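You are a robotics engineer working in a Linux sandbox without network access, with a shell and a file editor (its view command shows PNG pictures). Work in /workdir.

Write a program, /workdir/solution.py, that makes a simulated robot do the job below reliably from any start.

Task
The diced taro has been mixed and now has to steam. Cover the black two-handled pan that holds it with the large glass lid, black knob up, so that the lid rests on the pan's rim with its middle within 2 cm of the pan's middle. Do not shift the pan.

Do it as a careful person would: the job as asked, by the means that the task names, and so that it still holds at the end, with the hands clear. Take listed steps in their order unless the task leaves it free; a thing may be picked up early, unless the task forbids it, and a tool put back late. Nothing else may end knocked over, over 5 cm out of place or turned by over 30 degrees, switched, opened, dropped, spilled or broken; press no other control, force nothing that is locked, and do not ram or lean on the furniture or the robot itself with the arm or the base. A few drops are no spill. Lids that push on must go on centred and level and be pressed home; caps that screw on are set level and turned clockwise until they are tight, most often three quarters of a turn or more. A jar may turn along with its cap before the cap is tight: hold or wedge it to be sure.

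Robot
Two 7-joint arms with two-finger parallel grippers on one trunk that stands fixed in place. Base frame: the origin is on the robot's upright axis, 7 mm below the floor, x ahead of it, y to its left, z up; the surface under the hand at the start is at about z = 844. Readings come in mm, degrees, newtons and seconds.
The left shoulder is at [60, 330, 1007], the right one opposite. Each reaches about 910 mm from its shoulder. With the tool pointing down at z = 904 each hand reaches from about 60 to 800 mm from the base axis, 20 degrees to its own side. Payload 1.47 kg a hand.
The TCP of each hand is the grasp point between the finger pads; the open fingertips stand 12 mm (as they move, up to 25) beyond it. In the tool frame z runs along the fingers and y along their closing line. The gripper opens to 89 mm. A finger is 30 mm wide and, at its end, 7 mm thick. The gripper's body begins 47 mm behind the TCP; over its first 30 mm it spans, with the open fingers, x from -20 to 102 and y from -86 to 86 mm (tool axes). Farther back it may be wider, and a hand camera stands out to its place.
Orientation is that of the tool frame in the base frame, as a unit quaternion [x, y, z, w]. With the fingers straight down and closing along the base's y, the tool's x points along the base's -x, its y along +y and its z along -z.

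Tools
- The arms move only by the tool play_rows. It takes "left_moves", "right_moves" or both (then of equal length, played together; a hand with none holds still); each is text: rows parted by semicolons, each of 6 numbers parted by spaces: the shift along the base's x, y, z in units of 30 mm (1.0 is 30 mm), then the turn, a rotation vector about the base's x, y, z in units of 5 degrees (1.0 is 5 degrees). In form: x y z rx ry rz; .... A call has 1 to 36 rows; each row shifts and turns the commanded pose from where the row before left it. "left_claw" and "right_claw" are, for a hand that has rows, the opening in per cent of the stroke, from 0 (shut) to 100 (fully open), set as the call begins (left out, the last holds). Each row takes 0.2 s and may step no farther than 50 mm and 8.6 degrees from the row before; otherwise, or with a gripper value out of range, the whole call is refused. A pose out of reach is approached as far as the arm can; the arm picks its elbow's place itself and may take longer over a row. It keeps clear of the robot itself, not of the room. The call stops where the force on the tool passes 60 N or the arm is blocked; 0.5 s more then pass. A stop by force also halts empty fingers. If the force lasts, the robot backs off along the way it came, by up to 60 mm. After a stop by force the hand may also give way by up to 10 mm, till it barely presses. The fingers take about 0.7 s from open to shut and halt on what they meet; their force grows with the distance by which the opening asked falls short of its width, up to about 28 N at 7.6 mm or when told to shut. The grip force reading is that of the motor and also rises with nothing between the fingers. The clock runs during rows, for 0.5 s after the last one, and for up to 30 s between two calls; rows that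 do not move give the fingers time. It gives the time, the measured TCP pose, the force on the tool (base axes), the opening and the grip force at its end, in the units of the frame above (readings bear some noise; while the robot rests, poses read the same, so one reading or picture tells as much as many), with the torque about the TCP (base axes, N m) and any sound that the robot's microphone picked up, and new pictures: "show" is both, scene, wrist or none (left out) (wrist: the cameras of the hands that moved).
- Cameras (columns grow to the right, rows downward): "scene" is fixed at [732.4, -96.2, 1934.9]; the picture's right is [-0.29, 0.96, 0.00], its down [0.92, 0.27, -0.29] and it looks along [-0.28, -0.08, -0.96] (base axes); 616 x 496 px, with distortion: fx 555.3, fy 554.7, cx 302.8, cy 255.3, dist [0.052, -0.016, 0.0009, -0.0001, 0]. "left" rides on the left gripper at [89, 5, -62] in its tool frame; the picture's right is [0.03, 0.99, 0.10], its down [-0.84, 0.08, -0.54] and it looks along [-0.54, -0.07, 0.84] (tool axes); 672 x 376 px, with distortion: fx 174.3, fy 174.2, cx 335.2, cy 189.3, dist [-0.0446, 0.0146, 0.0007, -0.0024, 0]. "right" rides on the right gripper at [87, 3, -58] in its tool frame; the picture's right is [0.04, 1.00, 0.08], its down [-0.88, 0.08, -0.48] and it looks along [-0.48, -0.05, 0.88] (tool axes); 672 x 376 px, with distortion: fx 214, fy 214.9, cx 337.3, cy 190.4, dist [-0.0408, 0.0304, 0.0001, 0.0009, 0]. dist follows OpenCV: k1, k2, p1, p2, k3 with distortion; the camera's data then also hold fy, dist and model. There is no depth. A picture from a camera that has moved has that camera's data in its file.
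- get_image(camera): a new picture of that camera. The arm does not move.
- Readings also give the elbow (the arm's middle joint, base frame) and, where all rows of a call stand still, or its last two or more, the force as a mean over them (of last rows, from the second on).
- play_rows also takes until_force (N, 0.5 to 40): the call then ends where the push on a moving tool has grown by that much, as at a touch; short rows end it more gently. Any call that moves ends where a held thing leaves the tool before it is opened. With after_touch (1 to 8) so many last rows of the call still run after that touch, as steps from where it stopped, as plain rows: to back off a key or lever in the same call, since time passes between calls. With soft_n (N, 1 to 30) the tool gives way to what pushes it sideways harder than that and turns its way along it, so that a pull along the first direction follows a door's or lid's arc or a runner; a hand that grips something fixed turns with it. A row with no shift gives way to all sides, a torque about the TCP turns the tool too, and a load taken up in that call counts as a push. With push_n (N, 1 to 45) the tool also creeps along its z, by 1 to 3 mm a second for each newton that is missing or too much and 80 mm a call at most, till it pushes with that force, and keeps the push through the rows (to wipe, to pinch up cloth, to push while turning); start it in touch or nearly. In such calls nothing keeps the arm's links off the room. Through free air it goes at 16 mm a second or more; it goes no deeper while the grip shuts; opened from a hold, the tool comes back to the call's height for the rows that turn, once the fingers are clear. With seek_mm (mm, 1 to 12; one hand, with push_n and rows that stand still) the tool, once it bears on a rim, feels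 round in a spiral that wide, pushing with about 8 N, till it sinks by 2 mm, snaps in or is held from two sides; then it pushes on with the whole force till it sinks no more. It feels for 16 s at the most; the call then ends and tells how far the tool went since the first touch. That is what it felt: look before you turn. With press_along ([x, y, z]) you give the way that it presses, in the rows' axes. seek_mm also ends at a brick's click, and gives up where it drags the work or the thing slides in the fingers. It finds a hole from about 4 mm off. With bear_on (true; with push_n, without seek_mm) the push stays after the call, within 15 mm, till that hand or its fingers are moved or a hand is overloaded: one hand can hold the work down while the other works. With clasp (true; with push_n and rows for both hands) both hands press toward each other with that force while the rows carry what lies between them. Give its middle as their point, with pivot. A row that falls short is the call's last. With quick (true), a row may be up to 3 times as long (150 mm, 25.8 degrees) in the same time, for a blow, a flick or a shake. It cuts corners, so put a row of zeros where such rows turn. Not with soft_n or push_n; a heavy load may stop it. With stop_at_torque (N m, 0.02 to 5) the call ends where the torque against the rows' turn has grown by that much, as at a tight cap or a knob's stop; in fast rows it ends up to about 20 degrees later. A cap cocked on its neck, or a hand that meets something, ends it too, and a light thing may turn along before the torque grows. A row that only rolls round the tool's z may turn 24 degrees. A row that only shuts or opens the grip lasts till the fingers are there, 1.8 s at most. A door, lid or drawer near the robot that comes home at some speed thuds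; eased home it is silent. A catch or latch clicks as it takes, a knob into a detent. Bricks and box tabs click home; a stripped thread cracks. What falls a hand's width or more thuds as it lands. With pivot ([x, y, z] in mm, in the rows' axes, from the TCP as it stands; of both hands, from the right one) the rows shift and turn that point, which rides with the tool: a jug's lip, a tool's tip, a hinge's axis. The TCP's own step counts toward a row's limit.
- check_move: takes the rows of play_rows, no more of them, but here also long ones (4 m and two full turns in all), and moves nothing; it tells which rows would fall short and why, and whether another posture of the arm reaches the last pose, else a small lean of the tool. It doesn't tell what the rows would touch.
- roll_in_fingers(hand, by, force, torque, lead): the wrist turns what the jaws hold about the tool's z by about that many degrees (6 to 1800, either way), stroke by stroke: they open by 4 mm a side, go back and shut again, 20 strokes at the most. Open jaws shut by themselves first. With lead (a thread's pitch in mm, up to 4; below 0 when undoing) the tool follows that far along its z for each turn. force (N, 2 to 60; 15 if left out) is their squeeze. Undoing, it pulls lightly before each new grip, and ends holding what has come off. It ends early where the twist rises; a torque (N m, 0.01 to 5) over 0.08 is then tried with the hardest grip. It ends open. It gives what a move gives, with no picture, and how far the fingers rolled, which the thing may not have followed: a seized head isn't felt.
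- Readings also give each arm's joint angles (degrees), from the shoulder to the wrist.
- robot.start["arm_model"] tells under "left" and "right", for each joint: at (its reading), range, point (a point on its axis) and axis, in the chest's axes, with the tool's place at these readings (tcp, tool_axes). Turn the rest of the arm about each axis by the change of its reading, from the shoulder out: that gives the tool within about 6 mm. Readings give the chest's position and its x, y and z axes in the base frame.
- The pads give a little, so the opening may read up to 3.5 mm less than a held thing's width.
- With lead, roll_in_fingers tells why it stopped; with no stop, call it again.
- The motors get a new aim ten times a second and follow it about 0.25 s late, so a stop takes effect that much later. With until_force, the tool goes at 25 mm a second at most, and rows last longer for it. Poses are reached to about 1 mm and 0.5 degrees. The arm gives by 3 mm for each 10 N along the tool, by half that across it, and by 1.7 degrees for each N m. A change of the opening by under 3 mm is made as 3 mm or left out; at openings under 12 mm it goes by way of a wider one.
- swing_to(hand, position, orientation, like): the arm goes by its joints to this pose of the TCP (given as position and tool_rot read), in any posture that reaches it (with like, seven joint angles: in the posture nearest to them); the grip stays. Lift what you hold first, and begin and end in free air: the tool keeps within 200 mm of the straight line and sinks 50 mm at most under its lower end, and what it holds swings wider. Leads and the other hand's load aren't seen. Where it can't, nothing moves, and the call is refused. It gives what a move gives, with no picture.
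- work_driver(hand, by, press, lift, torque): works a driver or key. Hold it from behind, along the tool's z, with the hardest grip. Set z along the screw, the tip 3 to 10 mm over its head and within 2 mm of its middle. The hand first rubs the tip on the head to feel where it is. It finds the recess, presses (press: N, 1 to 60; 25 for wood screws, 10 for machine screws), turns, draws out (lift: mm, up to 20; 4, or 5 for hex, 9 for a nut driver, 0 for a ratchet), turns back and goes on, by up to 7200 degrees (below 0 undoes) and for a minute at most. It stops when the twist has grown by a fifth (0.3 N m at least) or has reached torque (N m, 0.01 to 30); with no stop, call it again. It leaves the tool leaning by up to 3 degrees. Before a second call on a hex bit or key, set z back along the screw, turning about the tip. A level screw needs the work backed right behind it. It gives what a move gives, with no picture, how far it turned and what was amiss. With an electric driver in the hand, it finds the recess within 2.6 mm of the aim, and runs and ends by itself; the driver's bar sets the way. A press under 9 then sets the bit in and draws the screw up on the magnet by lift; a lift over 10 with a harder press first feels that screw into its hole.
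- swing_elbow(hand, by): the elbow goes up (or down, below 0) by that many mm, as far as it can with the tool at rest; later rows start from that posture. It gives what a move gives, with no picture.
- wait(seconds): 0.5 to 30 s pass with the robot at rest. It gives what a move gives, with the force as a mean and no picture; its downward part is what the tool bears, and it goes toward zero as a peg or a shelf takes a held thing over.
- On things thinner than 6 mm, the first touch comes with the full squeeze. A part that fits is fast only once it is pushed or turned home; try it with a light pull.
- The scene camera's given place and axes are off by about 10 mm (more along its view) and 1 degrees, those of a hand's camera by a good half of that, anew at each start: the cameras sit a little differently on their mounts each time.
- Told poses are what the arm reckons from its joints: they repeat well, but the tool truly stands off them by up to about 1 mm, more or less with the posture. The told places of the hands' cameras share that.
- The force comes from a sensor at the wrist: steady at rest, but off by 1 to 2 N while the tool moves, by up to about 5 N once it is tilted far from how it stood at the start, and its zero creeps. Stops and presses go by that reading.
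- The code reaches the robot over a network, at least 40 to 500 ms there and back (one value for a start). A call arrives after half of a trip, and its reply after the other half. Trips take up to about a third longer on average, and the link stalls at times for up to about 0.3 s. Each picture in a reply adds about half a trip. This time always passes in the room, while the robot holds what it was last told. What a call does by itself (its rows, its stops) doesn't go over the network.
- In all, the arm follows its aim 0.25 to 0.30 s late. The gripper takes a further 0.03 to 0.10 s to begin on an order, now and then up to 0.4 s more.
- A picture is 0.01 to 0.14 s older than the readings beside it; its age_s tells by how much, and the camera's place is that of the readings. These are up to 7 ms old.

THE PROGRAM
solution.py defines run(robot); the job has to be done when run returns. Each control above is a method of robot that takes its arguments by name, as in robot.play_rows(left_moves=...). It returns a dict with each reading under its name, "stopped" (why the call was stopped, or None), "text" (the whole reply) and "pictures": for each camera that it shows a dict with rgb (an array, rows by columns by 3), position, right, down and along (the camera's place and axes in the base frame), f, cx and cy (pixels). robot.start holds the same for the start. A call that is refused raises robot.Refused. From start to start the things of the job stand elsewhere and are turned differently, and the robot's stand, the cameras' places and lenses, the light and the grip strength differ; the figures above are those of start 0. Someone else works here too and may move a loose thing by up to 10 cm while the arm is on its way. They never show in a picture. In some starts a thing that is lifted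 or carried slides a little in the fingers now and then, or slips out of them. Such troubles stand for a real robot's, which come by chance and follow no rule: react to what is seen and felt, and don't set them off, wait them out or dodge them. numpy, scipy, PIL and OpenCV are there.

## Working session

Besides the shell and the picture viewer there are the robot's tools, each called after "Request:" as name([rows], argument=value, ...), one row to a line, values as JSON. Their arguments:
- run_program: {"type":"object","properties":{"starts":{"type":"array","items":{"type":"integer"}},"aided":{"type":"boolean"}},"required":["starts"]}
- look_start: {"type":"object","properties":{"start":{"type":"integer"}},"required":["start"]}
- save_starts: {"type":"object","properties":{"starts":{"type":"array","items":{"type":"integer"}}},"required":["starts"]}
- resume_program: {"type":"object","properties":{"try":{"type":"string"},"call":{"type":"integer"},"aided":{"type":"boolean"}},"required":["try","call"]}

Start 0 reads:
time: 0.0
left_position: [386.8, 62.3, 1180.5]
left_tool_rot: [0.0, 1.0, 0.001, 0.0]
left_force: [0.0, 0.0, 0.0]
left_torque: [0.0, 0.0, 0.0]
left_opening: 88.8
left_grasp_force: 0.0
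left_joint angles: [34.5, -6.7, 4.3, 88.9, 0.5, 97.9, -141.1]
left_elbow: [72.0, 317.1, 1304.0]
right_position: [292.0, -261.3, 1220.0]
right_tool_rot: [-0.001, 1.0, 0.001, 0.0]
right_force: [0.0, 0.0, 0.0]
right_torque: [0.0, 0.0, 0.0]
right_opening: 88.8
right_grasp_force: 0.0
right_joint angles: [66.7, -42.3, -22.6, 104.4, -16.5, 114.7, -137.5]
right_elbow: [14.8, -486.0, 1255.9]
chest position: [0.1, 0.1, 1006.7]
chest axes: [[1.0, 0.0002, 0.0], [-0.0002, 1.0, 0.0], [0.0, 0.0, 1.0]]
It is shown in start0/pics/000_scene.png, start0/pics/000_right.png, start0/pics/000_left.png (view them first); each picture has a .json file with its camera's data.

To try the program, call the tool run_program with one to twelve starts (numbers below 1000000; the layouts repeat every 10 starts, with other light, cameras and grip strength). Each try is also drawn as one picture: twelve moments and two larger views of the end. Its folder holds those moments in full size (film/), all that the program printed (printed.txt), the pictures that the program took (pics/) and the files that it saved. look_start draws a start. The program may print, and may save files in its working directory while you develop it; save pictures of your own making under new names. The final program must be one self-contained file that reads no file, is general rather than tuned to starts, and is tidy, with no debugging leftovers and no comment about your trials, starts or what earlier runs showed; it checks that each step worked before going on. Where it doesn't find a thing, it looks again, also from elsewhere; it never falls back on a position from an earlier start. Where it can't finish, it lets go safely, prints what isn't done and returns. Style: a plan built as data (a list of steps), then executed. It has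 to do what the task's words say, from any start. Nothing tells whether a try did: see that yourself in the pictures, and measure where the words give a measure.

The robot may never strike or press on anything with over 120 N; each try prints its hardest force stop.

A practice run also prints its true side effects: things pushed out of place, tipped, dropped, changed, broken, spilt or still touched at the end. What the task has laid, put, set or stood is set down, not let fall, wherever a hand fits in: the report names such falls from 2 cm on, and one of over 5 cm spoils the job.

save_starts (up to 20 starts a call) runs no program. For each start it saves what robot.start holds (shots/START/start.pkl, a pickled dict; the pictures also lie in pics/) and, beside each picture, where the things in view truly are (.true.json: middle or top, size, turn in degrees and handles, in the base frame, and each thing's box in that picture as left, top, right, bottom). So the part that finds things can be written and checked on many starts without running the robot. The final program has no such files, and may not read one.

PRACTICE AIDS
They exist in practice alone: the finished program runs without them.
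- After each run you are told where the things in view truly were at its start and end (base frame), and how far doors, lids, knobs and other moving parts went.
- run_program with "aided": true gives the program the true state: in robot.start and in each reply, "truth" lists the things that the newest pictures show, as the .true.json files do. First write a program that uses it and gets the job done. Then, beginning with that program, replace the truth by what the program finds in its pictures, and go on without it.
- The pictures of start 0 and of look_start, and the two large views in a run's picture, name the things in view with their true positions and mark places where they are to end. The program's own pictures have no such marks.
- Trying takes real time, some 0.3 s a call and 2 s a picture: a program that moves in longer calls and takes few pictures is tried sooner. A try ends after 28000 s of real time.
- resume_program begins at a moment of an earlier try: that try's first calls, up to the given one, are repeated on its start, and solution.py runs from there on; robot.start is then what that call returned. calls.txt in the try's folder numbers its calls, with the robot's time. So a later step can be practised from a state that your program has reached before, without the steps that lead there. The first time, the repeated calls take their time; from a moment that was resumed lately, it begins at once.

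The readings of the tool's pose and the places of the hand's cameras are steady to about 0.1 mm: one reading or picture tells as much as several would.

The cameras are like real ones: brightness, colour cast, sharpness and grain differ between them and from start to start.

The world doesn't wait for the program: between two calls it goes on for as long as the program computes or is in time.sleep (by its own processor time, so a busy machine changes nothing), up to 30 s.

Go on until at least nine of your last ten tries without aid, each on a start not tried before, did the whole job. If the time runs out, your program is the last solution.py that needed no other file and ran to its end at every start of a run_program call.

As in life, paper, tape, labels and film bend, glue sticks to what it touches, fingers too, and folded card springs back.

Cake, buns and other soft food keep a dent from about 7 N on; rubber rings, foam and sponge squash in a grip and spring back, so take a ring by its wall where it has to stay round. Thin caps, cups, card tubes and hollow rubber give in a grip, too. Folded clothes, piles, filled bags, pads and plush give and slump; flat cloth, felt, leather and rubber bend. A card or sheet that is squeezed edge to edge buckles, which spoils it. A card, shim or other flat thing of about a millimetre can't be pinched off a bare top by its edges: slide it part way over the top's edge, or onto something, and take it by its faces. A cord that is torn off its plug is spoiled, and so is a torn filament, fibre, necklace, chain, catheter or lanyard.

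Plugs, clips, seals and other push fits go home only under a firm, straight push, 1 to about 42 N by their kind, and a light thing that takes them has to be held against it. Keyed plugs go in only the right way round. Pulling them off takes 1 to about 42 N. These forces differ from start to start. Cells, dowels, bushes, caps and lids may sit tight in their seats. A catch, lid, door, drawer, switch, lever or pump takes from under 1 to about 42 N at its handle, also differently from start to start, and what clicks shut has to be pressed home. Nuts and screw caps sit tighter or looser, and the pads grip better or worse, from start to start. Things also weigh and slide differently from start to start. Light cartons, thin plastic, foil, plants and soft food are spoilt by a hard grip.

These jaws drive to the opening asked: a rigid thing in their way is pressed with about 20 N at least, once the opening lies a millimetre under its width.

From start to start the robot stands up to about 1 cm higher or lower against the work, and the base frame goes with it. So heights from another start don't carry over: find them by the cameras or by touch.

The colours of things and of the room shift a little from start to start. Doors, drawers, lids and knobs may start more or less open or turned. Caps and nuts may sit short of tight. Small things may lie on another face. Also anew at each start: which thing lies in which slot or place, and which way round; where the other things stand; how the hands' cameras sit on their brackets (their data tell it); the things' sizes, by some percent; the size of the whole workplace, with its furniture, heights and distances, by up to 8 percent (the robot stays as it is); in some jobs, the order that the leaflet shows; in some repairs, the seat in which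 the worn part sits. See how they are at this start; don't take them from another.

```bash
cd /workdir; ls -laR . | head -50; cat start0/pics/*.json; nproc; python3 -c "import cv2, scipy, numpy; print(cv2.__version__, scipy.__version__, numpy.__version__)"
```

```text
.:
total 16
drwxr-xr-x  4 agent agent 4096 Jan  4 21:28 .
drwxr-xr-x 22 root  root  4096 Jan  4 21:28 ..
drwxr-xr-x  2 agent agent 4096 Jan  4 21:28 pics
drwxr-xr-x  3 agent agent 4096 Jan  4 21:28 start0

./pics:
total 8
drwxr-xr-x 2 agent agent 4096 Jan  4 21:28 .
drwxr-xr-x 4 agent agent 4096 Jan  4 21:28 ..

./start0:
total 12
drwxr-xr-x 3 agent agent 4096 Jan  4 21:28 .
drwxr-xr-x 4 agent agent 4096 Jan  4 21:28 ..
drwxr-xr-x 2 agent agent 4096 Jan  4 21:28 pics

./start0/pics:
total 1248
drwxr-xr-x 2 agent agent   4096 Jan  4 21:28 .
drwxr-xr-x 3 agent agent   4096 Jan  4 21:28 ..
-rw-r--r-- 1 agent agent    275 Jan  1  1970 000_left.json
-rw-r--r-- 1 agent agent 354448 Jan  1  1970 000_left.png
-rw-r--r-- 1 agent agent    277 Jan  1  1970 000_right.json
-rw-r--r-- 1 agent agent 392130 Jan  1  1970 000_right.png
-rw-r--r-- 1 agent agent    273 Jan  1  1970 000_scene.json
-rw-r--r-- 1 agent agent 507038 Jan  1  1970 000_scene.png
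{"position": [299.0, 67.9, 1243.3], "right": [-0.0267, 0.9952, -0.0945], "down": [0.8412, 0.0734, 0.5358], "along": [0.5402, -0.0651, -0.839], "f": 174.3, "cx": 335.2, "cy": 189.3, "fy": 174.2, "dist": [-0.0446, 0.0146, 0.0007, -0.0024, 0], "model": "radial", "age_s": 0.026}{"position": [205.3, -259.1, 1279.0], "right": [-0.0431, 0.9961, -0.0764], "down": [0.8753, 0.0745, 0.4778], "along": [0.4817, -0.0463, -0.8751], "f": 214.0, "cx": 337.3, "cy": 190.4, "fy": 214.9, "dist": [-0.0408, 0.0304, 0.0001, 0.0009, 0], "model": "radial", "age_s": 0.027}{"position": [732.4, -96.2, 1934.9], "right": [-0.2864, 0.9581, 0.0], "down": [0.9171, 0.2741, -0.2895], "along": [-0.2774, -0.0829, -0.9572], "f": 555.3, "cx": 302.8, "cy": 255.3, "fy": 554.7, "dist": [0.052, -0.016, 0.0009, -0.0001, 0], "model": "radial", "age_s": 0.085}2
4.12.0 1.16.1 2.3.5
```

View /workdir/start0/pics/000_scene.png

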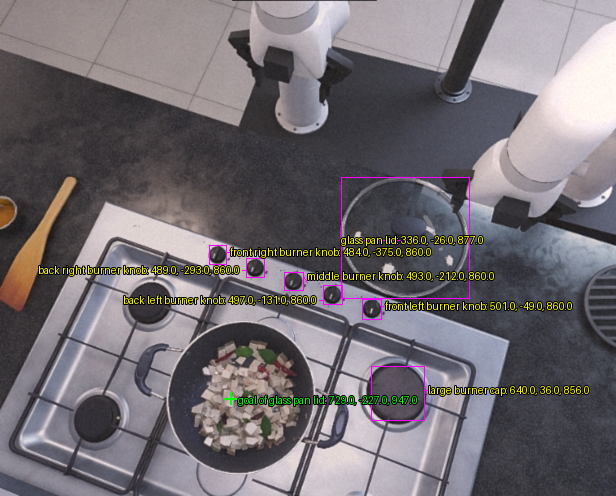

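View /workdir/start0/pics/000_right.png

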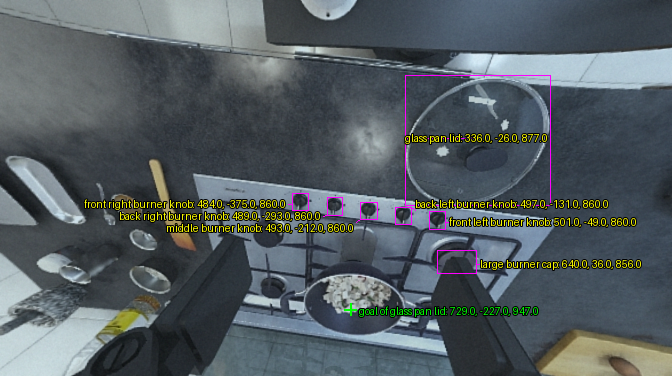

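View /workdir/start0/pics/000_left.png

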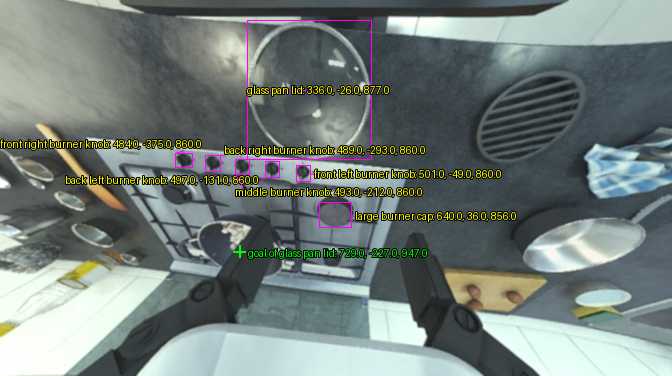

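Request:
save_starts(starts=[0,1,2,3,4,5,6,7,8,9,10,11,12,13,14,15,16,17,18,19])

```text
shots/0: start.pkl, pics/000_scene.true.json, pics/000_right.true.json, pics/000_left.true.json
shots/1: start.pkl, pics/000_scene.true.json, pics/000_right.true.json, pics/000_left.true.json
shots/2: start.pkl, pics/000_scene.true.json, pics/000_right.true.json, pics/000_left.true.json
shots/3: start.pkl, pics/000_scene.true.json, pics/000_right.true.json, pics/000_left.true.json
shots/4: start.pkl, pics/000_scene.true.json, pics/000_right.true.json, pics/000_left.true.json
shots/5: start.pkl, pics/000_scene.true.json, pics/000_right.true.json, pics/000_left.true.json
shots/6: start.pkl, pics/000_scene.true.json, pics/000_right.true.json, pics/000_left.true.json
shots/7: start.pkl, pics/000_scene.true.json, pics/000_right.true.json, pics/000_left.true.json
shots/8: start.pkl, pics/000_scene.true.json, pics/000_right.true.json, pics/000_left.true.json
shots/9: start.pkl, pics/000_scene.true.json, pics/000_right.true.json, pics/000_left.true.json
shots/10: start.pkl, pics/000_scene.true.json, pics/000_right.true.json, pics/000_left.true.json
shots/11: start.pkl, pics/000_scene.true.json, pics/000_right.true.json, pics/000_left.true.json
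shots/12: start.pkl, pics/000_scene.true.json, pics/000_right.true.json, pics/000_left.true.json
shots/13: start.pkl, pics/000_scene.true.json, pics/000_right.true.json, pics/000_left.true.json
shots/14: start.pkl, pics/000_scene.true.json, pics/000_right.true.json, pics/000_left.true.json
shots/15: start.pkl, pics/000_scene.true.json, pics/000_right.true.json, pics/000_left.true.json
shots/16: start.pkl, pics/000_scene.true.json, pics/000_right.true.json, pics/000_left.true.json
shots/17: start.pkl, pics/000_scene.true.json, pics/000_right.true.json, pics/000_left.true.json
shots/18: start.pkl, pics/000_scene.true.json, pics/000_right.true.json, pics/000_left.true.json
shots/19: start.pkl, pics/000_scene.true.json, pics/000_right.true.json, pics/000_left.true.json
```

```bash
cd /workdir; ls -R shots | head -40; cat shots/0/pics/*scene*.true.json
```

```text
shots:
0
1
10
11
12
13
14
15
16
17
18
19
2
3
4
5
6
7
8
9

shots/0:
pics
start.pkl

shots/0/pics:
000_left.json
000_left.png
000_left.true.json
000_right.json
000_right.png
000_right.true.json
000_scene.json
000_scene.png
000_scene.true.json

shots/1:
pics
start.pkl
{"time_s": 0.0, "things": [{"name": "glass pan lid", "centre": [336.0, -26.0, 877.0], "size": [258.0, 258.0, 64.0], "yaw": -78.0, "tilt": 0, "foot_top_z": [844.0, 909.0], "handles": [[336.0, -26.0, 902.0]], "box": [341, 177, 469, 298]}, {"name": "rim of the kadai", "top": [729.0, -227.0, 947.0], "size": [251.0, 251.0], "yaw": -172.0}, {"name": "front left burner knob", "centre": [501.0, -49.0, 860.0], "handles": [[501.0, -49.0, 867.0]], "moves": "turns", "axis": [0.0, 0.0, 1.0], "pivot": [501.0, -49.0, 850.0], "now": 0.0, "shut_open": [0.0, 180.0], "box": [362, 299, 381, 319]}, {"name": "back left burner knob", "centre": [497.0, -131.0, 860.0], "handles":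 [[497.0, -131.0, 867.0]], "moves": "turns", "axis": [0.0, 0.0, 1.0], "pivot": [497.0, -131.0, 850.0], "now": 0.0, "shut_open": [0.0, 180.0], "box": [323, 285, 342, 304]}, {"name": "back right burner knob", "centre": [489.0, -293.0, 860.0], "handles": [[489.0, -293.0, 867.0]], "moves": "turns", "axis": [0.0, 0.0, 1.0], "pivot": [489.0, -293.0, 850.0], "now": 0.0, "shut_open": [0.0, 180.0], "box": [246, 258, 264, 277]}, {"name": "large burner cap", "centre": [640.0, 36.0, 856.0], "size": [96.0, 96.0, 5.0], "yaw": -93.0, "tilt": 0, "foot_top_z": [853.0, 859.0], "box": [371, 366, 424, 420]}, {"name": "middle burner knob", "centre": [493.0, -212.0, 860.0], "handles": [[493.0, -212.0, 867.0]], "moves": "turns", "axis": [0.0, 0.0, 1.0], "pivot": [493.0, -212.0, 850.0], "now": 0.0, "shut_open": [0.0, 180.0], "box": [284, 272, 303, 290]}, {"name": "front right burner knob", "centre": [484.0, -375.0, 860.0], "handles": [[484.0, -375.0, 867.0]], "moves": "turns", "axis": [0.0, 0.0, 1.0], "pivot": [484.0, -375.0, 850.0], "now": 0.0, "shut_open": [0.0, 180.0], "box": [209, 245, 226, 264]}]}
```

```bash
cd /workdir; cat > summ.py <<'E'
import json,pickle,sys,numpy as np,cv2
for s in range(20):
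    st=pickle.load(open(f'shots/{s}/start.pkl','rb'))
    th={}
    for c in ['scene','left','right']:
        for t in json.load(open(f'shots/{s}/pics/000_{c}.true.json'))['things']: th[t['name']]=t
    l=th['glass pan lid'];r=th.get('rim of the kadai')
    print(s,'lid',l['centre'],l['size'],l['tilt'],l['foot_top_z'],l['handles'],'rim',r and (r['top'],r['size'],r['yaw']),'L',st['left_position'],'R',st['right_position'],'cam',st['pictures']['scene']['position'], [k for k in th if 'knob' not in k])
print({k:v for k,v in st.items() if k!='pictures'})
print({k:{a:b for a,b in v.items() if a!='rgb'} for k,v in st['pictures'].items()})
ims=[cv2.imread(f'shots/{s}/pics/000_scene.png') for s in range(20)]
print([i.shape for i in ims])
for k in range(2):
    cv2.imwrite(f'pics/m{k}.png',np.vstack([np.hstack([cv2.resize(i,(616,496)) for i in ims[k*6+j*3:k*6+j*3+3]]) for j in range(2)]))
E
python3 summ.py
```

```text
0 lid [336.0, -26.0, 877.0] [258.0, 258.0, 64.0] 0 [844.0, 909.0] [[336.0, -26.0, 902.0]] rim ([729.0, -227.0, 947.0], [251.0, 251.0], -172.0) L [386.8, 62.3, 1180.5] R [292.0, -261.3, 1220.0] cam [ 732.4  -96.2 1934.9] ['glass pan lid', 'rim of the kadai', 'large burner cap']
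1 lid [366.0, 54.0, 840.0] [250.0, 250.0, 63.0] 0 [809.0, 871.0] [[366.0, 54.0, 865.0]] rim ([729.0, -179.0, 908.0], [244.0, 244.0], 163.0) L [376.1, 108.2, 1139.9] R [354.1, -166.7, 1185.3] cam [ 829.2 -186.8 1851.4] ['glass pan lid', 'rim of the kadai', 'large burner cap', 'trivet']
2 lid [352.0, 143.0, 875.0] [257.0, 257.0, 64.0] 0 [843.0, 907.0] [[352.0, 143.0, 901.0]] rim ([756.0, -130.0, 945.0], [250.0, 250.0], -92.0) L [403.7, 226.6, 1192.9] R [366.3, -138.6, 1152.8] cam [ 443.1  260.4 2306.4] ['glass pan lid', 'rim of the kadai', 'trivet', 'large burner cap']
3 lid [306.0, -9.0, 850.0] [255.0, 255.0, 64.0] 0 [818.0, 882.0] [[306.0, -9.0, 875.0]] rim ([710.0, -62.0, 920.0], [248.0, 248.0], 17.0) L [368.5, 132.1, 1111.4] R [346.6, -182.8, 1158.5] cam [ 711.8 -195.8 1866.2] ['glass pan lid', 'rim of the kadai', 'large burner cap', 'left pan support']
4 lid [351.0, -63.0, 861.0] [253.0, 253.0, 63.0] 0 [829.0, 893.0] [[351.0, -63.0, 886.0]] rim ([760.0, -217.0, 930.0], [247.0, 247.0], 10.0) L [385.5, 70.4, 1172.6] R [364.5, -284.9, 1131.6] cam [ 403.2 -224.6 1934. ] ['glass pan lid', 'rim of the kadai', 'medium burner cap', 'large burner cap']
5 lid [367.0, 3.0, 833.0] [249.0, 249.0, 62.0] 0 [802.0, 864.0] [[367.0, 3.0, 858.0]] rim ([737.0, -129.0, 901.0], [242.0, 242.0], -31.0) L [377.2, 105.1, 1150.1] R [348.4, -179.4, 1132.4] cam [ 716.7 -236.5 1876. ] ['glass pan lid', 'rim of the kadai', 'large burner cap', 'trivet']
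6 lid [372.0, 92.0, 883.0] [261.0, 261.0, 65.0] 0 [850.0, 915.0] [[372.0, 92.0, 908.0]] rim ([773.0, -160.0, 954.0], [254.0, 254.0], -91.0) L [354.3, 166.9, 1211.4] R [343.0, -189.0, 1192.8] cam [8.2510e+02 8.0000e-01 1.9372e+03] ['glass pan lid', 'rim of the kadai']
7 lid [335.0, -11.0, 867.0] [258.0, 258.0, 64.0] 0 [834.0, 899.0] [[335.0, -11.0, 892.0]] rim ([737.0, -77.0, 937.0], [251.0, 251.0], -140.0) L [380.8, 90.4, 1115.7] R [362.9, -147.7, 1165.3] cam [ 600.8 -136.4 1949.6] ['glass pan lid', 'rim of the kadai', 'large burner cap', 'black kadai pan', 'left pan support']
8 lid [332.0, 50.0, 856.0] [255.0, 255.0, 64.0] 0 [824.0, 888.0] [[332.0, 50.0, 881.0]] rim ([715.0, -163.0, 925.0], [248.0, 248.0], 153.0) L [363.0, 147.1, 1101.9] R [355.9, -163.3, 1094.7] cam [ 568.9 -120.2 1956.5] ['glass pan lid', 'rim of the kadai', 'trivet', 'large burner cap', 'black kadai pan', 'medium burner cap']
9 lid [366.0, -46.0, 856.0] [251.0, 251.0, 63.0] 0 [824.0, 887.0] [[366.0, -46.0, 880.0]] rim ([763.0, -104.0, 924.0], [245.0, 245.0], 24.0) L [367.4, 136.5, 1102.1] R [420.2, -281.0, 1098.1] cam [ 717.2 -285.8 1881.1] ['glass pan lid', 'rim of the kadai', 'trivet', 'large burner cap', 'medium burner cap', 'black kadai pan']
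10 lid [336.0, -26.0, 877.0] [258.0, 258.0, 64.0] 0 [844.0, 909.0] [[336.0, -26.0, 902.0]] rim ([729.0, -227.0, 947.0], [251.0, 251.0], -172.0) L [384.6, 73.6, 1116.4] R [325.3, -219.1, 1205.4] cam [ 703.3 -284.4 1927.3] ['glass pan lid', 'rim of the kadai', 'large burner cap', 'trivet']
11 lid [366.0, 54.0, 840.0] [250.0, 250.0, 63.0] 0 [809.0, 871.0] [[366.0, 54.0, 865.0]] rim ([729.0, -179.0, 908.0], [244.0, 244.0], 163.0) L [377.9, 101.1, 1125.3] R [383.6, -259.6, 1127.7] cam [ 524.8 -427.1 1847.2] ['glass pan lid', 'rim of the kadai', 'large burner cap', 'medium burner cap', 'black kadai pan', 'trivet']
12 lid [352.0, 143.0, 875.0] [257.0, 257.0, 64.0] 0 [843.0, 907.0] [[352.0, 143.0, 901.0]] rim ([756.0, -130.0, 945.0], [250.0, 250.0], -92.0) L [358.8, 155.9, 1187.7] R [368.2, -134.4, 1193.5] cam [ 597.4   16.8 1974.4] ['glass pan lid', 'rim of the kadai']
13 lid [306.0, -9.0, 850.0] [255.0, 255.0, 64.0] 0 [818.0, 882.0] [[306.0, -9.0, 875.0]] rim ([710.0, -62.0, 920.0], [248.0, 248.0], 17.0) L [378.1, 103.9, 1156.8] R [425.6, -265.2, 1131.3] cam [ 530.6  -36.  1908.4] ['glass pan lid', 'rim of the kadai', 'medium burner cap', 'large burner cap', 'black kadai pan', 'right pan support']
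14 lid [351.0, -63.0, 861.0] [253.0, 253.0, 63.0] 0 [829.0, 893.0] [[351.0, -63.0, 886.0]] rim ([760.0, -217.0, 930.0], [247.0, 247.0], 10.0) L [382.5, 82.8, 1110.2] R [300.9, -251.0, 1198.3] cam [ 757.4 -183.5 1909.9] ['glass pan lid', 'rim of the kadai', 'large burner cap', 'trivet']
15 lid [367.0, 3.0, 833.0] [249.0, 249.0, 62.0] 0 [802.0, 864.0] [[367.0, 3.0, 858.0]] rim ([737.0, -129.0, 901.0], [242.0, 242.0], -31.0) L [362.5, 146.9, 1089.3] R [380.2, -263.9, 1117.9] cam [ 749.   -49.5 1885.4] ['glass pan lid', 'rim of the kadai', 'trivet', 'large burner cap', 'medium burner cap']
16 lid [372.0, 92.0, 883.0] [261.0, 261.0, 65.0] 0 [850.0, 915.0] [[372.0, 92.0, 908.0]] rim ([773.0, -160.0, 954.0], [254.0, 254.0], -91.0) L [378.6, 98.4, 1135.8] R [354.8, -165.8, 1192.0] cam [ 617.5 -180.5 1969.6] ['glass pan lid', 'rim of the kadai', 'large burner cap']
17 lid [335.0, -11.0, 867.0] [258.0, 258.0, 64.0] 0 [834.0, 899.0] [[335.0, -11.0, 892.0]] rim ([737.0, -77.0, 937.0], [251.0, 251.0], -140.0) L [375.3, 111.7, 1116.9] R [343.1, -188.2, 1168.0] cam [ 706.4 -147.6 1930.3] ['glass pan lid', 'rim of the kadai', 'large burner cap', 'left pan support']
18 lid [332.0, 50.0, 856.0] [255.0, 255.0, 64.0] 0 [824.0, 888.0] [[332.0, 50.0, 881.0]] rim ([715.0, -163.0, 925.0], [248.0, 248.0], 153.0) L [377.4, 104.3, 1144.3] R [327.4, -214.9, 1197.0] cam [ 375.6  -83.9 1956.5] ['glass pan lid', 'rim of the kadai', 'large burner cap', 'trivet']
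19 lid [366.0, -46.0, 856.0] [251.0, 251.0, 63.0] 0 [824.0, 887.0] [[366.0, -46.0, 880.0]] rim ([763.0, -104.0, 924.0], [245.0, 245.0], 24.0) L [369.3, 131.5, 1165.7] R [327.0, -216.7, 1165.5] cam [ 333.3   20.1 1905.9] ['glass pan lid', 'rim of the kadai', 'trivet', 'large burner cap']
{'stopped': None, 'text': 'time: 0.0\nleft_position: [369.3, 131.5, 1165.7]\nleft_tool_rot: [0.0, 1.0, 0.0, 0.0]\nleft_force: [0.0, 0.0, 0.0]\nleft_torque: [0.0, 0.0, 0.0]\nleft_opening: 88.8\nleft_grasp_force: 0.0\nleft_joint angles: [49.1, -18.8, -12.5, 102.6, -4.0, 95.8, -143.2]\nleft_elbow: [38.0, 372.1, 1301.1]\nright_position: [327.0, -216.7, 1165.5]\nright_tool_rot: [0.002, 1.0, 0.001, -0.001]\nright_force: [0.0, 0.0, 0.0]\nright_torque: [0.0, 0.0, 0.0]\nright_opening: 88.8\nright_grasp_force: 0.0\nright_joint angles: [67.2, -38.3, -25.5, 112.7, -15.7, 102.3, -136.6]\nright_elbow: [25.0, -472.1, 1266.1]\nchest position: [0.1, -0.0, 1006.9]\nchest axes: [[1.0, -0.0002, 0.0], [0.0002, 1.0, 0.0], [0.0, 0.0, 1.0]]', 'time': 0.0, 'left_position': [369.3, 131.5, 1165.7], 'left_tool_rot': [0.0, 1.0, 0.0, 0.0], 'left_force': [0.0, 0.0, 0.0], 'left_torque': [0.0, 0.0, 0.0], 'left_opening': 88.8, 'left_grasp_force': 0.0, 'left_joint angles': [49.1, -18.8, -12.5, 102.6, -4.0, 95.8, -143.2], 'left_elbow': [38.0, 372.1, 1301.1], 'right_position': [327.0, -216.7, 1165.5], 'right_tool_rot': [0.002, 1.0, 0.001, -0.001], 'right_force': [0.0, 0.0, 0.0], 'right_torque': [0.0, 0.0, 0.0], 'right_opening': 88.8, 'right_grasp_force': 0.0, 'right_joint angles': [67.2, -38.3, -25.5, 112.7, -15.7, 102.3, -136.6], 'right_elbow': [25.0, -472.1, 1266.1], 'chest position': [0.1, -0.0, 1006.9], 'chest axes': [[1.0, -0.0002, 0.0], [0.0002, 1.0, 0.0], [0.0, 0.0, 1.0]], 'arm_model': {'left': {'at': [49.1, -18.85, -12.52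, 102.6, -4.02, 95.81, -143.17], 'range': [[-175.0, 175.0], [-116.0, 118.0], [-175.0, 175.0], [-3.0, 181.0], [-175.0, 175.0], [-95.0, 178.0], [-175.0, 175.0]], 'point': [[60.0, 330.0, 0.0], [60.0, 330.0, 0.0], [-2.0, 401.5, 277.3], [38.4, 372.3, 293.8], [308.1, 177.2, 405.5], [308.1, 177.2, 405.5], [369.0, 131.6, 308.5]], 'axis': [[0.0, 0.0, -1.0], [0.7558, 0.6548, 0.0], [0.2115, -0.2442, -0.9464], [0.6035, 0.7943, -0.07], [-0.7964, 0.5962, -0.1014], [0.5993, 0.8005, -0.0003], [0.0, 0.0004, 1.0]], 'slides': [False, False, False, False, False, False, False], 'tcp': [369.0, 131.6, 158.7], 'tool_axes': [[-1.0, -0.0001, 0.0], [-0.0001, 1.0, -0.0004], [0.0, -0.0004, -1.0]]}, 'right': {'at': [67.19, -38.29, -25.52, 112.68, -15.71, 102.26, -136.6], 'range': [[-175.0, 175.0], [-116.0, 118.0], [-175.0, 175.0], [-3.0, 181.0], [-175.0, 175.0], [-95.0, 178.0], [-175.0, 175.0]], 'point': [[60.0, -330.0, 0.0], [60.0, -330.0, 0.0], [-10.4, -497.4, 230.0], [24.9, -471.9, 259.3], [271.8, -269.2, 405.2], [271.8, -269.2, 405.2], [327.1, -217.0, 308.3]], 'axis': [[0.0, 0.0, 1.0], [-0.9218, 0.3878, 0.0], [-0.2403, -0.5712, 0.7848], [-0.7007, 0.6616, 0.267], [0.7124, 0.6685, 0.2134], [-0.6847, 0.7289, 0.0025], [-0.0009, 0.0025, -1.0]], 'slides': [False, False, False, False, False, False, False], 'tcp': [326.9, -216.6, 158.5], 'tool_axes': [[-1.0, 0.0033, 0.0009], [0.0033, 1.0, 0.0025], [-0.0009, 0.0025, -1.0]]}}}
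{'scene': {'position': array([ 333.3,   20.1, 1905.9]), 'right': array([-0.6102, -0.7922,  0.    ]), 'down': array([-0.7777,  0.5991, -0.1904]), 'along': array([ 0.1508, -0.1162, -0.9817]), 'f': 486.1, 'cx': 314.9, 'cy': 246.0, 'fy': 486.4, 'dist': array([ 0.0758, -0.0139, -0.0004,  0.0018,  0.    ]), 'model': 'radial', 'age_s': 0.061}, 'right': {'position': array([ 234.7, -212.7, 1229.4]), 'right': array([0.1135, 0.9933, 0.0197]), 'down': array([ 0.8052, -0.1036,  0.5839]), 'along': array([ 0.5821, -0.0505, -0.8116]), 'f': 166.8, 'cx': 325.3, 'cy': 182.3, 'fy': 167.2, 'dist': array([-0.0235,  0.0056,  0.001 , -0.002 ,  0.    ]), 'model': 'radial', 'age_s': 0.053}, 'left': {'position': array([ 282. ,  132.1, 1222.5]), 'right': array([-4.0e-04,  1.0e+00,  4.5e-03]), 'down': array([ 0.8187, -0.0023,  0.5743]), 'along': array([ 0.5743,  0.004 , -0.8187]), 'f': 164.6, 'cx': 356.2, 'cy': 186.7, 'fy': 164.5, 'dist': array([-0.0868,  0.009 , -0.002 , -0.0005,  0.    ]), 'model': 'radial', 'age_s': 0.046}}
[(496, 616, 3), (496, 616, 3), (496, 616, 3), (496, 616, 3), (496, 616, 3), (496, 616, 3), (496, 616, 3), (496, 616, 3), (496, 616, 3), (496, 616, 3), (496, 616, 3), (496, 616, 3), (496, 616, 3), (496, 616, 3), (496, 616, 3), (496, 616, 3), (496, 616, 3), (496, 616, 3), (496, 616, 3), (496, 616, 3)]
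```

View /workdir/pics/m0.png

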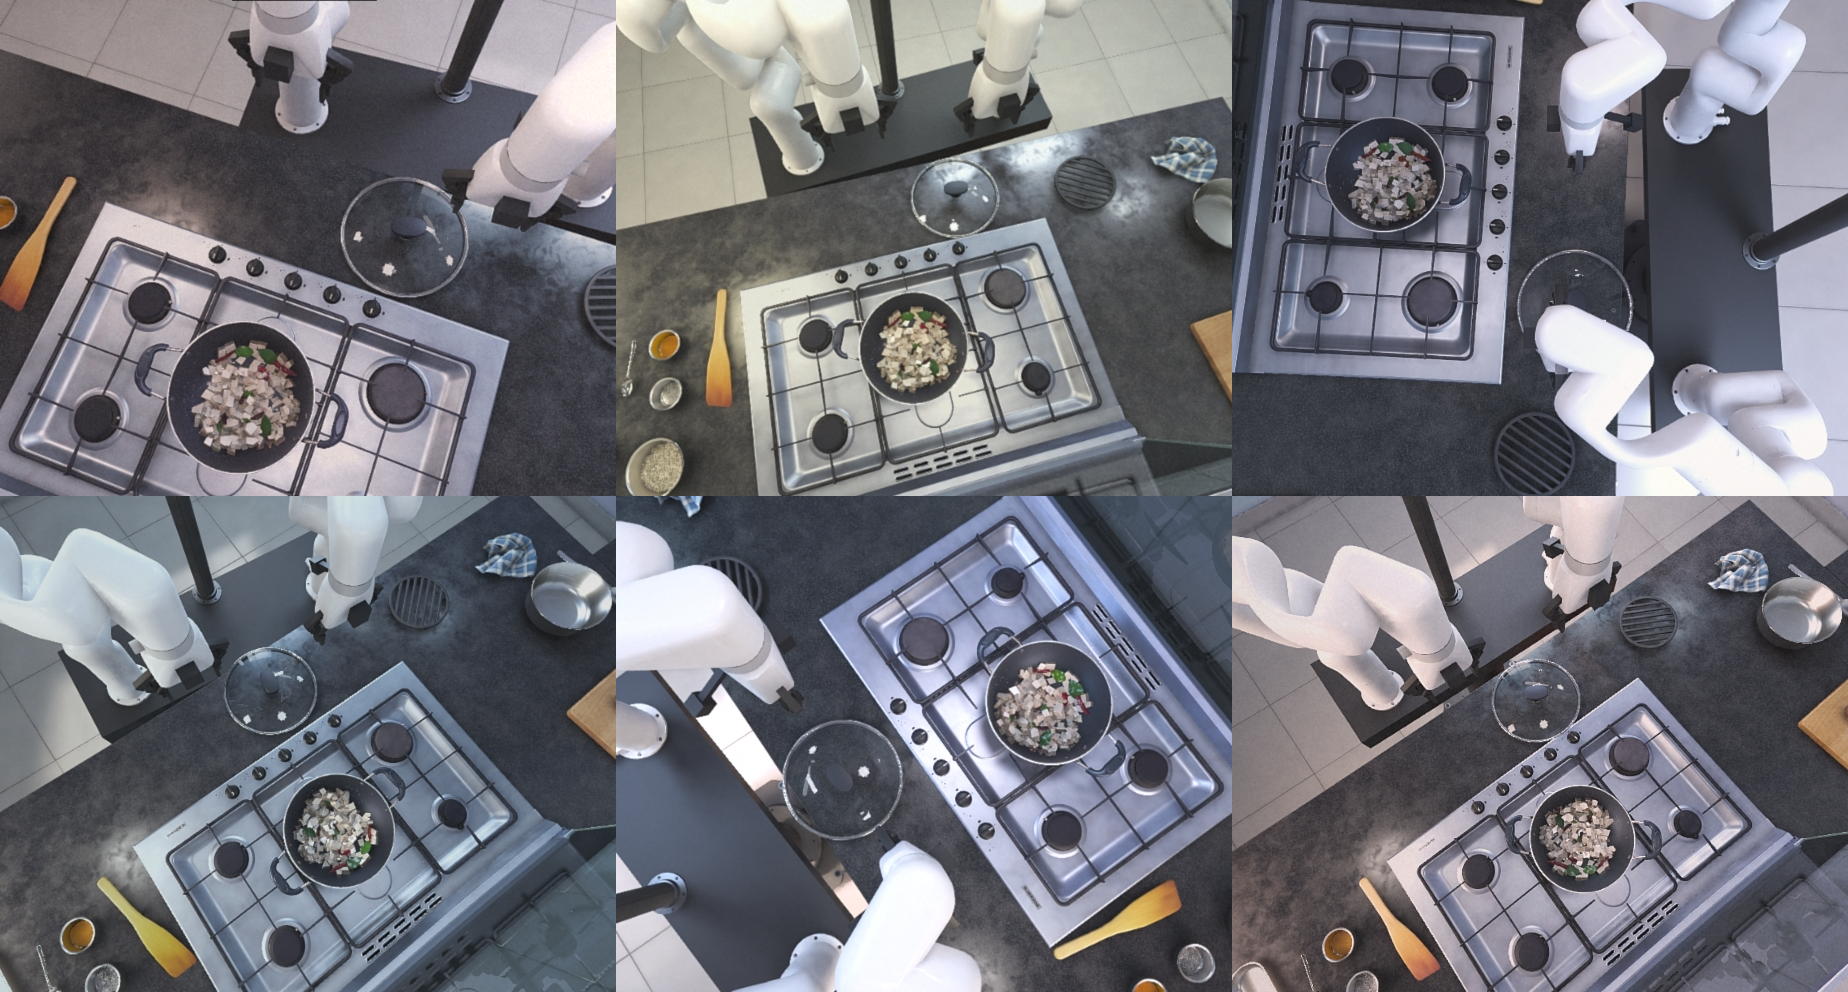

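View /workdir/pics/m1.png

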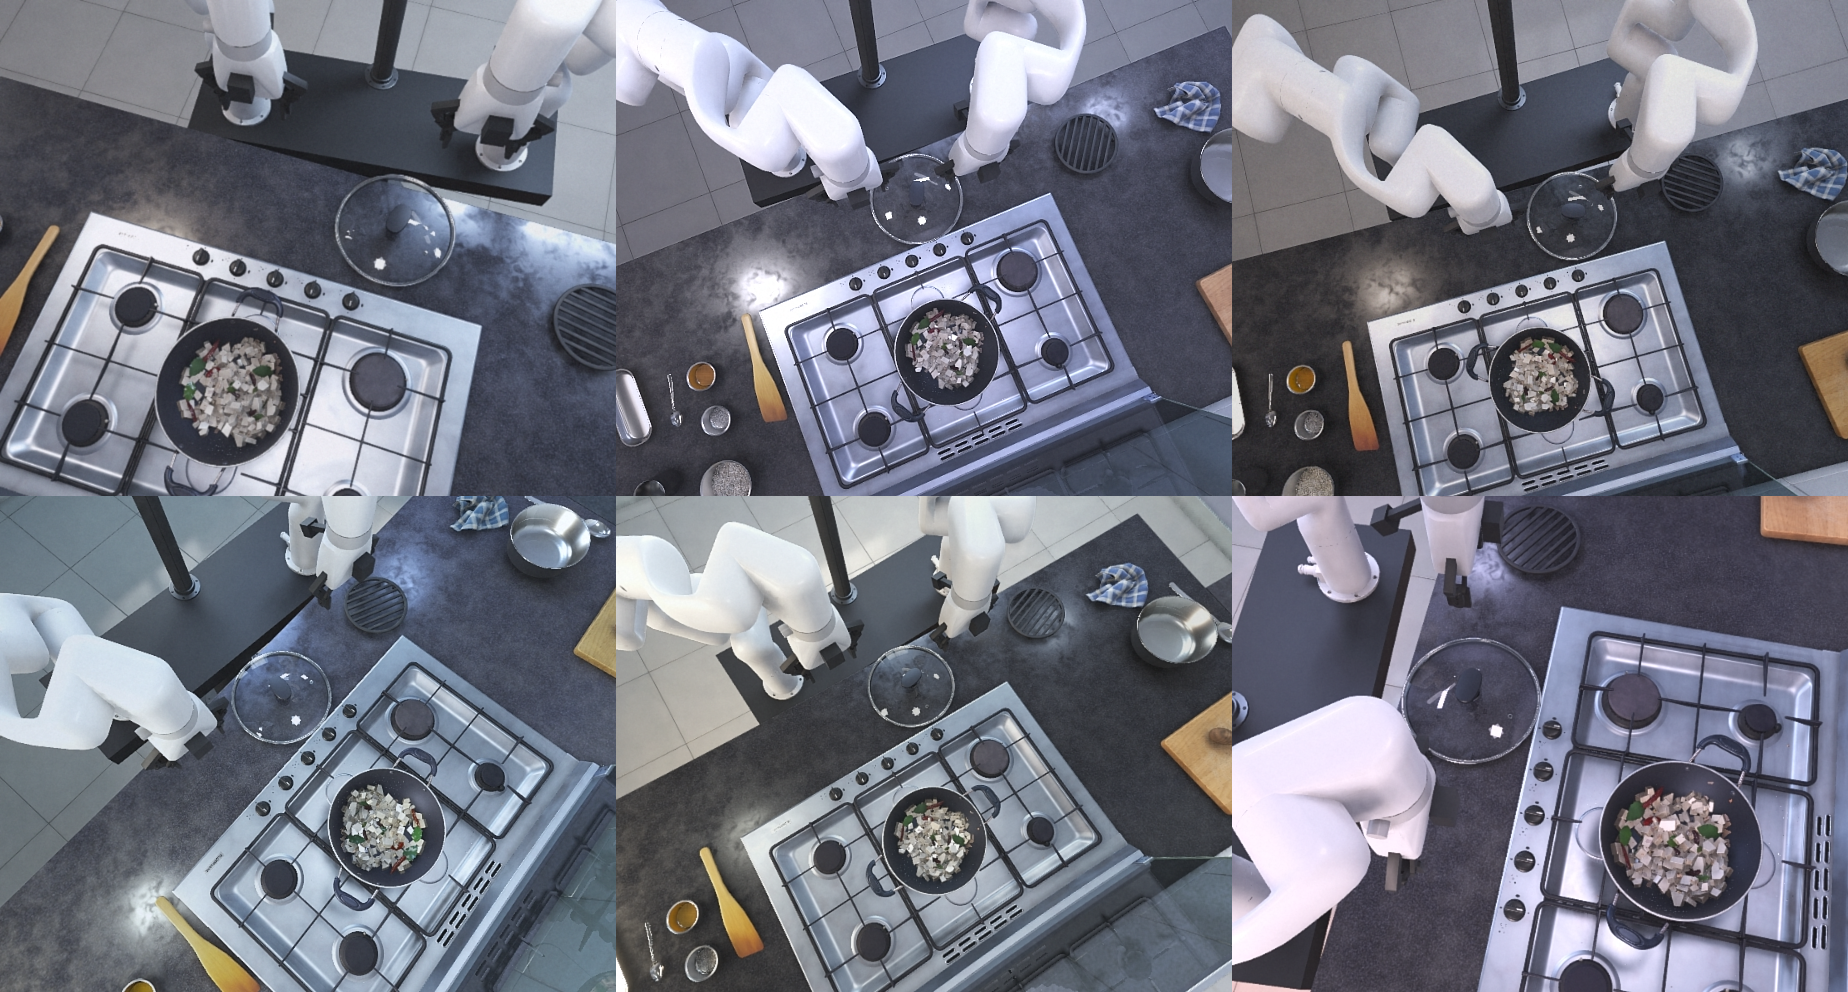

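```bash
cd /workdir; cat > z.py <<'E'
import json,pickle,sys,numpy as np,cv2
rows=[]
for c in ['scene','left','right']:
  row=[]
  for s in [0,1,4,6,11]:
    im=cv2.imread(f'shots/{s}/pics/000_{c}.png')
    th={t['name']:t for t in json.load(open(f'shots/{s}/pics/000_{c}.true.json'))['things']}
    b=th['glass pan lid']['box']; print(s,c,th['glass pan lid']['yaw'], th.get('black kadai pan'))
    cx,cy=(b[0]+b[2])/2,(b[1]+b[3])/2; r=max(b[2]-b[0],b[3]-b[1])*.55
    k=190/r
    row.append(cv2.warpAffine(im,np.array([[k,0,190-k*cx],[0,k,190-k*cy]]),(380,380),flags=cv2.INTER_CUBIC))
  rows.append(np.hstack(row))
cv2.imwrite('pics/z.png',np.vstack(rows))
ims=[cv2.imread(f'shots/{s}/pics/000_{c}.png') for s in range(1,7) for c in ['left','right']]
cv2.imwrite('pics/w.png',np.vstack([np.hstack(ims[j*3:j*3+3]) for j in range(4)]))
for s in range(20):
    st=pickle.load(open(f'shots/{s}/start.pkl','rb'))
    print(s,[(c,st['pictures'][c]['f'],np.round(st['pictures'][c]['along'],2).tolist(), np.round(st['pictures'][c]['position']-st[c+'_position']).tolist()) for c in ['left','right']], st['pictures']['scene']['f'], {p['model'] for p in st['pictures'].values()})
E
python3 z.py
```

```text
0 scene -78.0 None
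1 scene -100.0 None
4 scene -90.0 None
6 scene -22.0 None
11 scene -100.0 {'name': 'black kadai pan', 'centre': [729.0, -179.0, 884.0], 'size': [246.0, 357.0, 92.0], 'yaw': 163.0, 'tilt': 0, 'foot_top_z': [838.0, 929.0], 'handles': [[661.0, -333.0, 925.0], [798.0, -25.0, 925.0]], 'box': [367, 239, 532, 454]}
0 left -78.0 None
1 left -100.0 None
4 left -90.0 None
6 left -22.0 None
11 left -100.0 {'name': 'black kadai pan', 'centre': [729.0, -179.0, 884.0], 'size': [246.0, 357.0, 92.0], 'yaw': 163.0, 'tilt': 0, 'foot_top_z': [838.0, 929.0], 'handles': [[661.0, -333.0, 925.0], [798.0, -25.0, 925.0]], 'box': [160, 231, 298, 300]}
0 right -78.0 None
1 right -100.0 None
4 right -90.0 None
6 right -22.0 None
11 right -100.0 {'name': 'black kadai pan', 'centre': [729.0, -179.0, 884.0], 'size': [246.0, 357.0, 92.0], 'yaw': 163.0, 'tilt': 0, 'foot_top_z': [838.0, 929.0], 'handles': [[661.0, -333.0, 925.0], [798.0, -25.0, 925.0]], 'box': [330, 238, 460, 311]}
0 [('left', 174.3, [0.54, -0.07, -0.84], [-88.0, 6.0, 63.0]), ('right', 214.0, [0.48, -0.05, -0.88], [-87.0, 2.0, 59.0])] 555.3 {'radial'}
1 [('left', 167.6, [0.54, -0.03, -0.84], [-93.0, -2.0, 61.0]), ('right', 204.6, [0.56, -0.04, -0.83], [-89.0, -6.0, 61.0])] 410.7 {'radial'}
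2 [('left', 180.1, [0.55, -0.07, -0.83], [-89.0, 2.0, 60.0]), ('right', 160.2, [0.49, -0.06, -0.87], [-84.0, -1.0, 60.0])] 655.5 {'radial'}
3 [('left', 182.4, [0.54, -0.07, -0.84], [-89.0, -3.0, 58.0]), ('right', 181.5, [0.53, 0.03, -0.84], [-86.0, -2.0, 61.0])] 417.3 {'radial'}
4 [('left', 163.0, [0.51, -0.06, -0.86], [-92.0, -4.0, 63.0]), ('right', 237.1, [0.47, 0.05, -0.88], [-87.0, 5.0, 58.0])] 520.0 {'radial'}
5 [('left', 199.4, [0.56, 0.05, -0.83], [-87.0, -4.0, 61.0]), ('right', 163.6, [0.58, -0.02, -0.82], [-88.0, 1.0, 61.0])] 405.8 {'radial'}
6 [('left', 213.5, [0.46, 0.02, -0.89], [-93.0, 3.0, 62.0]), ('right', 199.6, [0.48, 0.06, -0.88], [-90.0, -5.0, 63.0])] 532.1 {'radial'}
7 [('left', 137.0, [0.46, 0.01, -0.89], [-89.0, 5.0, 58.0]), ('right', 200.0, [0.53, 0.05, -0.84], [-92.0, -4.0, 58.0])] 406.5 {'radial'}
8 [('left', 217.5, [0.55, -0.05, -0.84], [-86.0, 5.0, 60.0]), ('right', 304.9, [0.58, 0.01, -0.81], [-91.0, -1.0, 59.0])] 405.1 {'radial'}
9 [('left', 194.7, [0.55, -0.05, -0.83], [-85.0, 2.0, 60.0]), ('right', 164.2, [0.59, 0.01, -0.81], [-85.0, 5.0, 61.0])] 446.8 {'radial'}
10 [('left', 199.4, [0.55, 0.02, -0.83], [-84.0, -2.0, 57.0]), ('right', 212.5, [0.52, 0.02, -0.86], [-90.0, -6.0, 58.0])] 395.2 {'radial'}
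11 [('left', 175.8, [0.53, 0.01, -0.85], [-88.0, 6.0, 58.0]), ('right', 183.4, [0.48, -0.01, -0.88], [-92.0, -4.0, 60.0])] 639.5 {'radial'}
12 [('left', 172.1, [0.49, -0.01, -0.87], [-90.0, -5.0, 62.0]), ('right', 169.2, [0.51, -0.01, -0.86], [-89.0, -2.0, 59.0])] 661.9 {'radial'}
13 [('left', 182.9, [0.57, -0.04, -0.82], [-81.0, -5.0, 51.0]), ('right', 200.2, [0.55, -0.01, -0.83], [-90.0, 2.0, 59.0])] 503.7 {'radial'}
14 [('left', 201.9, [0.52, 0.05, -0.85], [-94.0, 3.0, 61.0]), ('right', 221.9, [0.59, 0.01, -0.81], [-91.0, -6.0, 58.0])] 408.8 {'radial'}
15 [('left', 186.5, [0.57, -0.01, -0.82], [-85.0, -5.0, 64.0]), ('right', 194.1, [0.56, -0.05, -0.83], [-89.0, -3.0, 60.0])] 467.7 {'radial'}
16 [('left', 193.9, [0.46, 0.06, -0.89], [-88.0, 6.0, 63.0]), ('right', 171.9, [0.46, 0.05, -0.89], [-86.0, -3.0, 63.0])] 419.2 {'radial'}
17 [('left', 214.1, [0.51, 0.04, -0.86], [-93.0, -2.0, 62.0]), ('right', 218.8, [0.48, -0.03, -0.88], [-94.0, 4.0, 62.0])] 406.2 {'radial'}
18 [('left', 178.6, [0.48, 0.06, -0.88], [-86.0, 5.0, 59.0]), ('right', 279.9, [0.55, -0.01, -0.83], [-87.0, -4.0, 63.0])] 463.8 {'radial'}
19 [('left', 164.6, [0.57, 0.0, -0.82], [-87.0, 1.0, 57.0]), ('right', 166.8, [0.58, -0.05, -0.81], [-92.0, 4.0, 64.0])] 486.1 {'radial'}
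```

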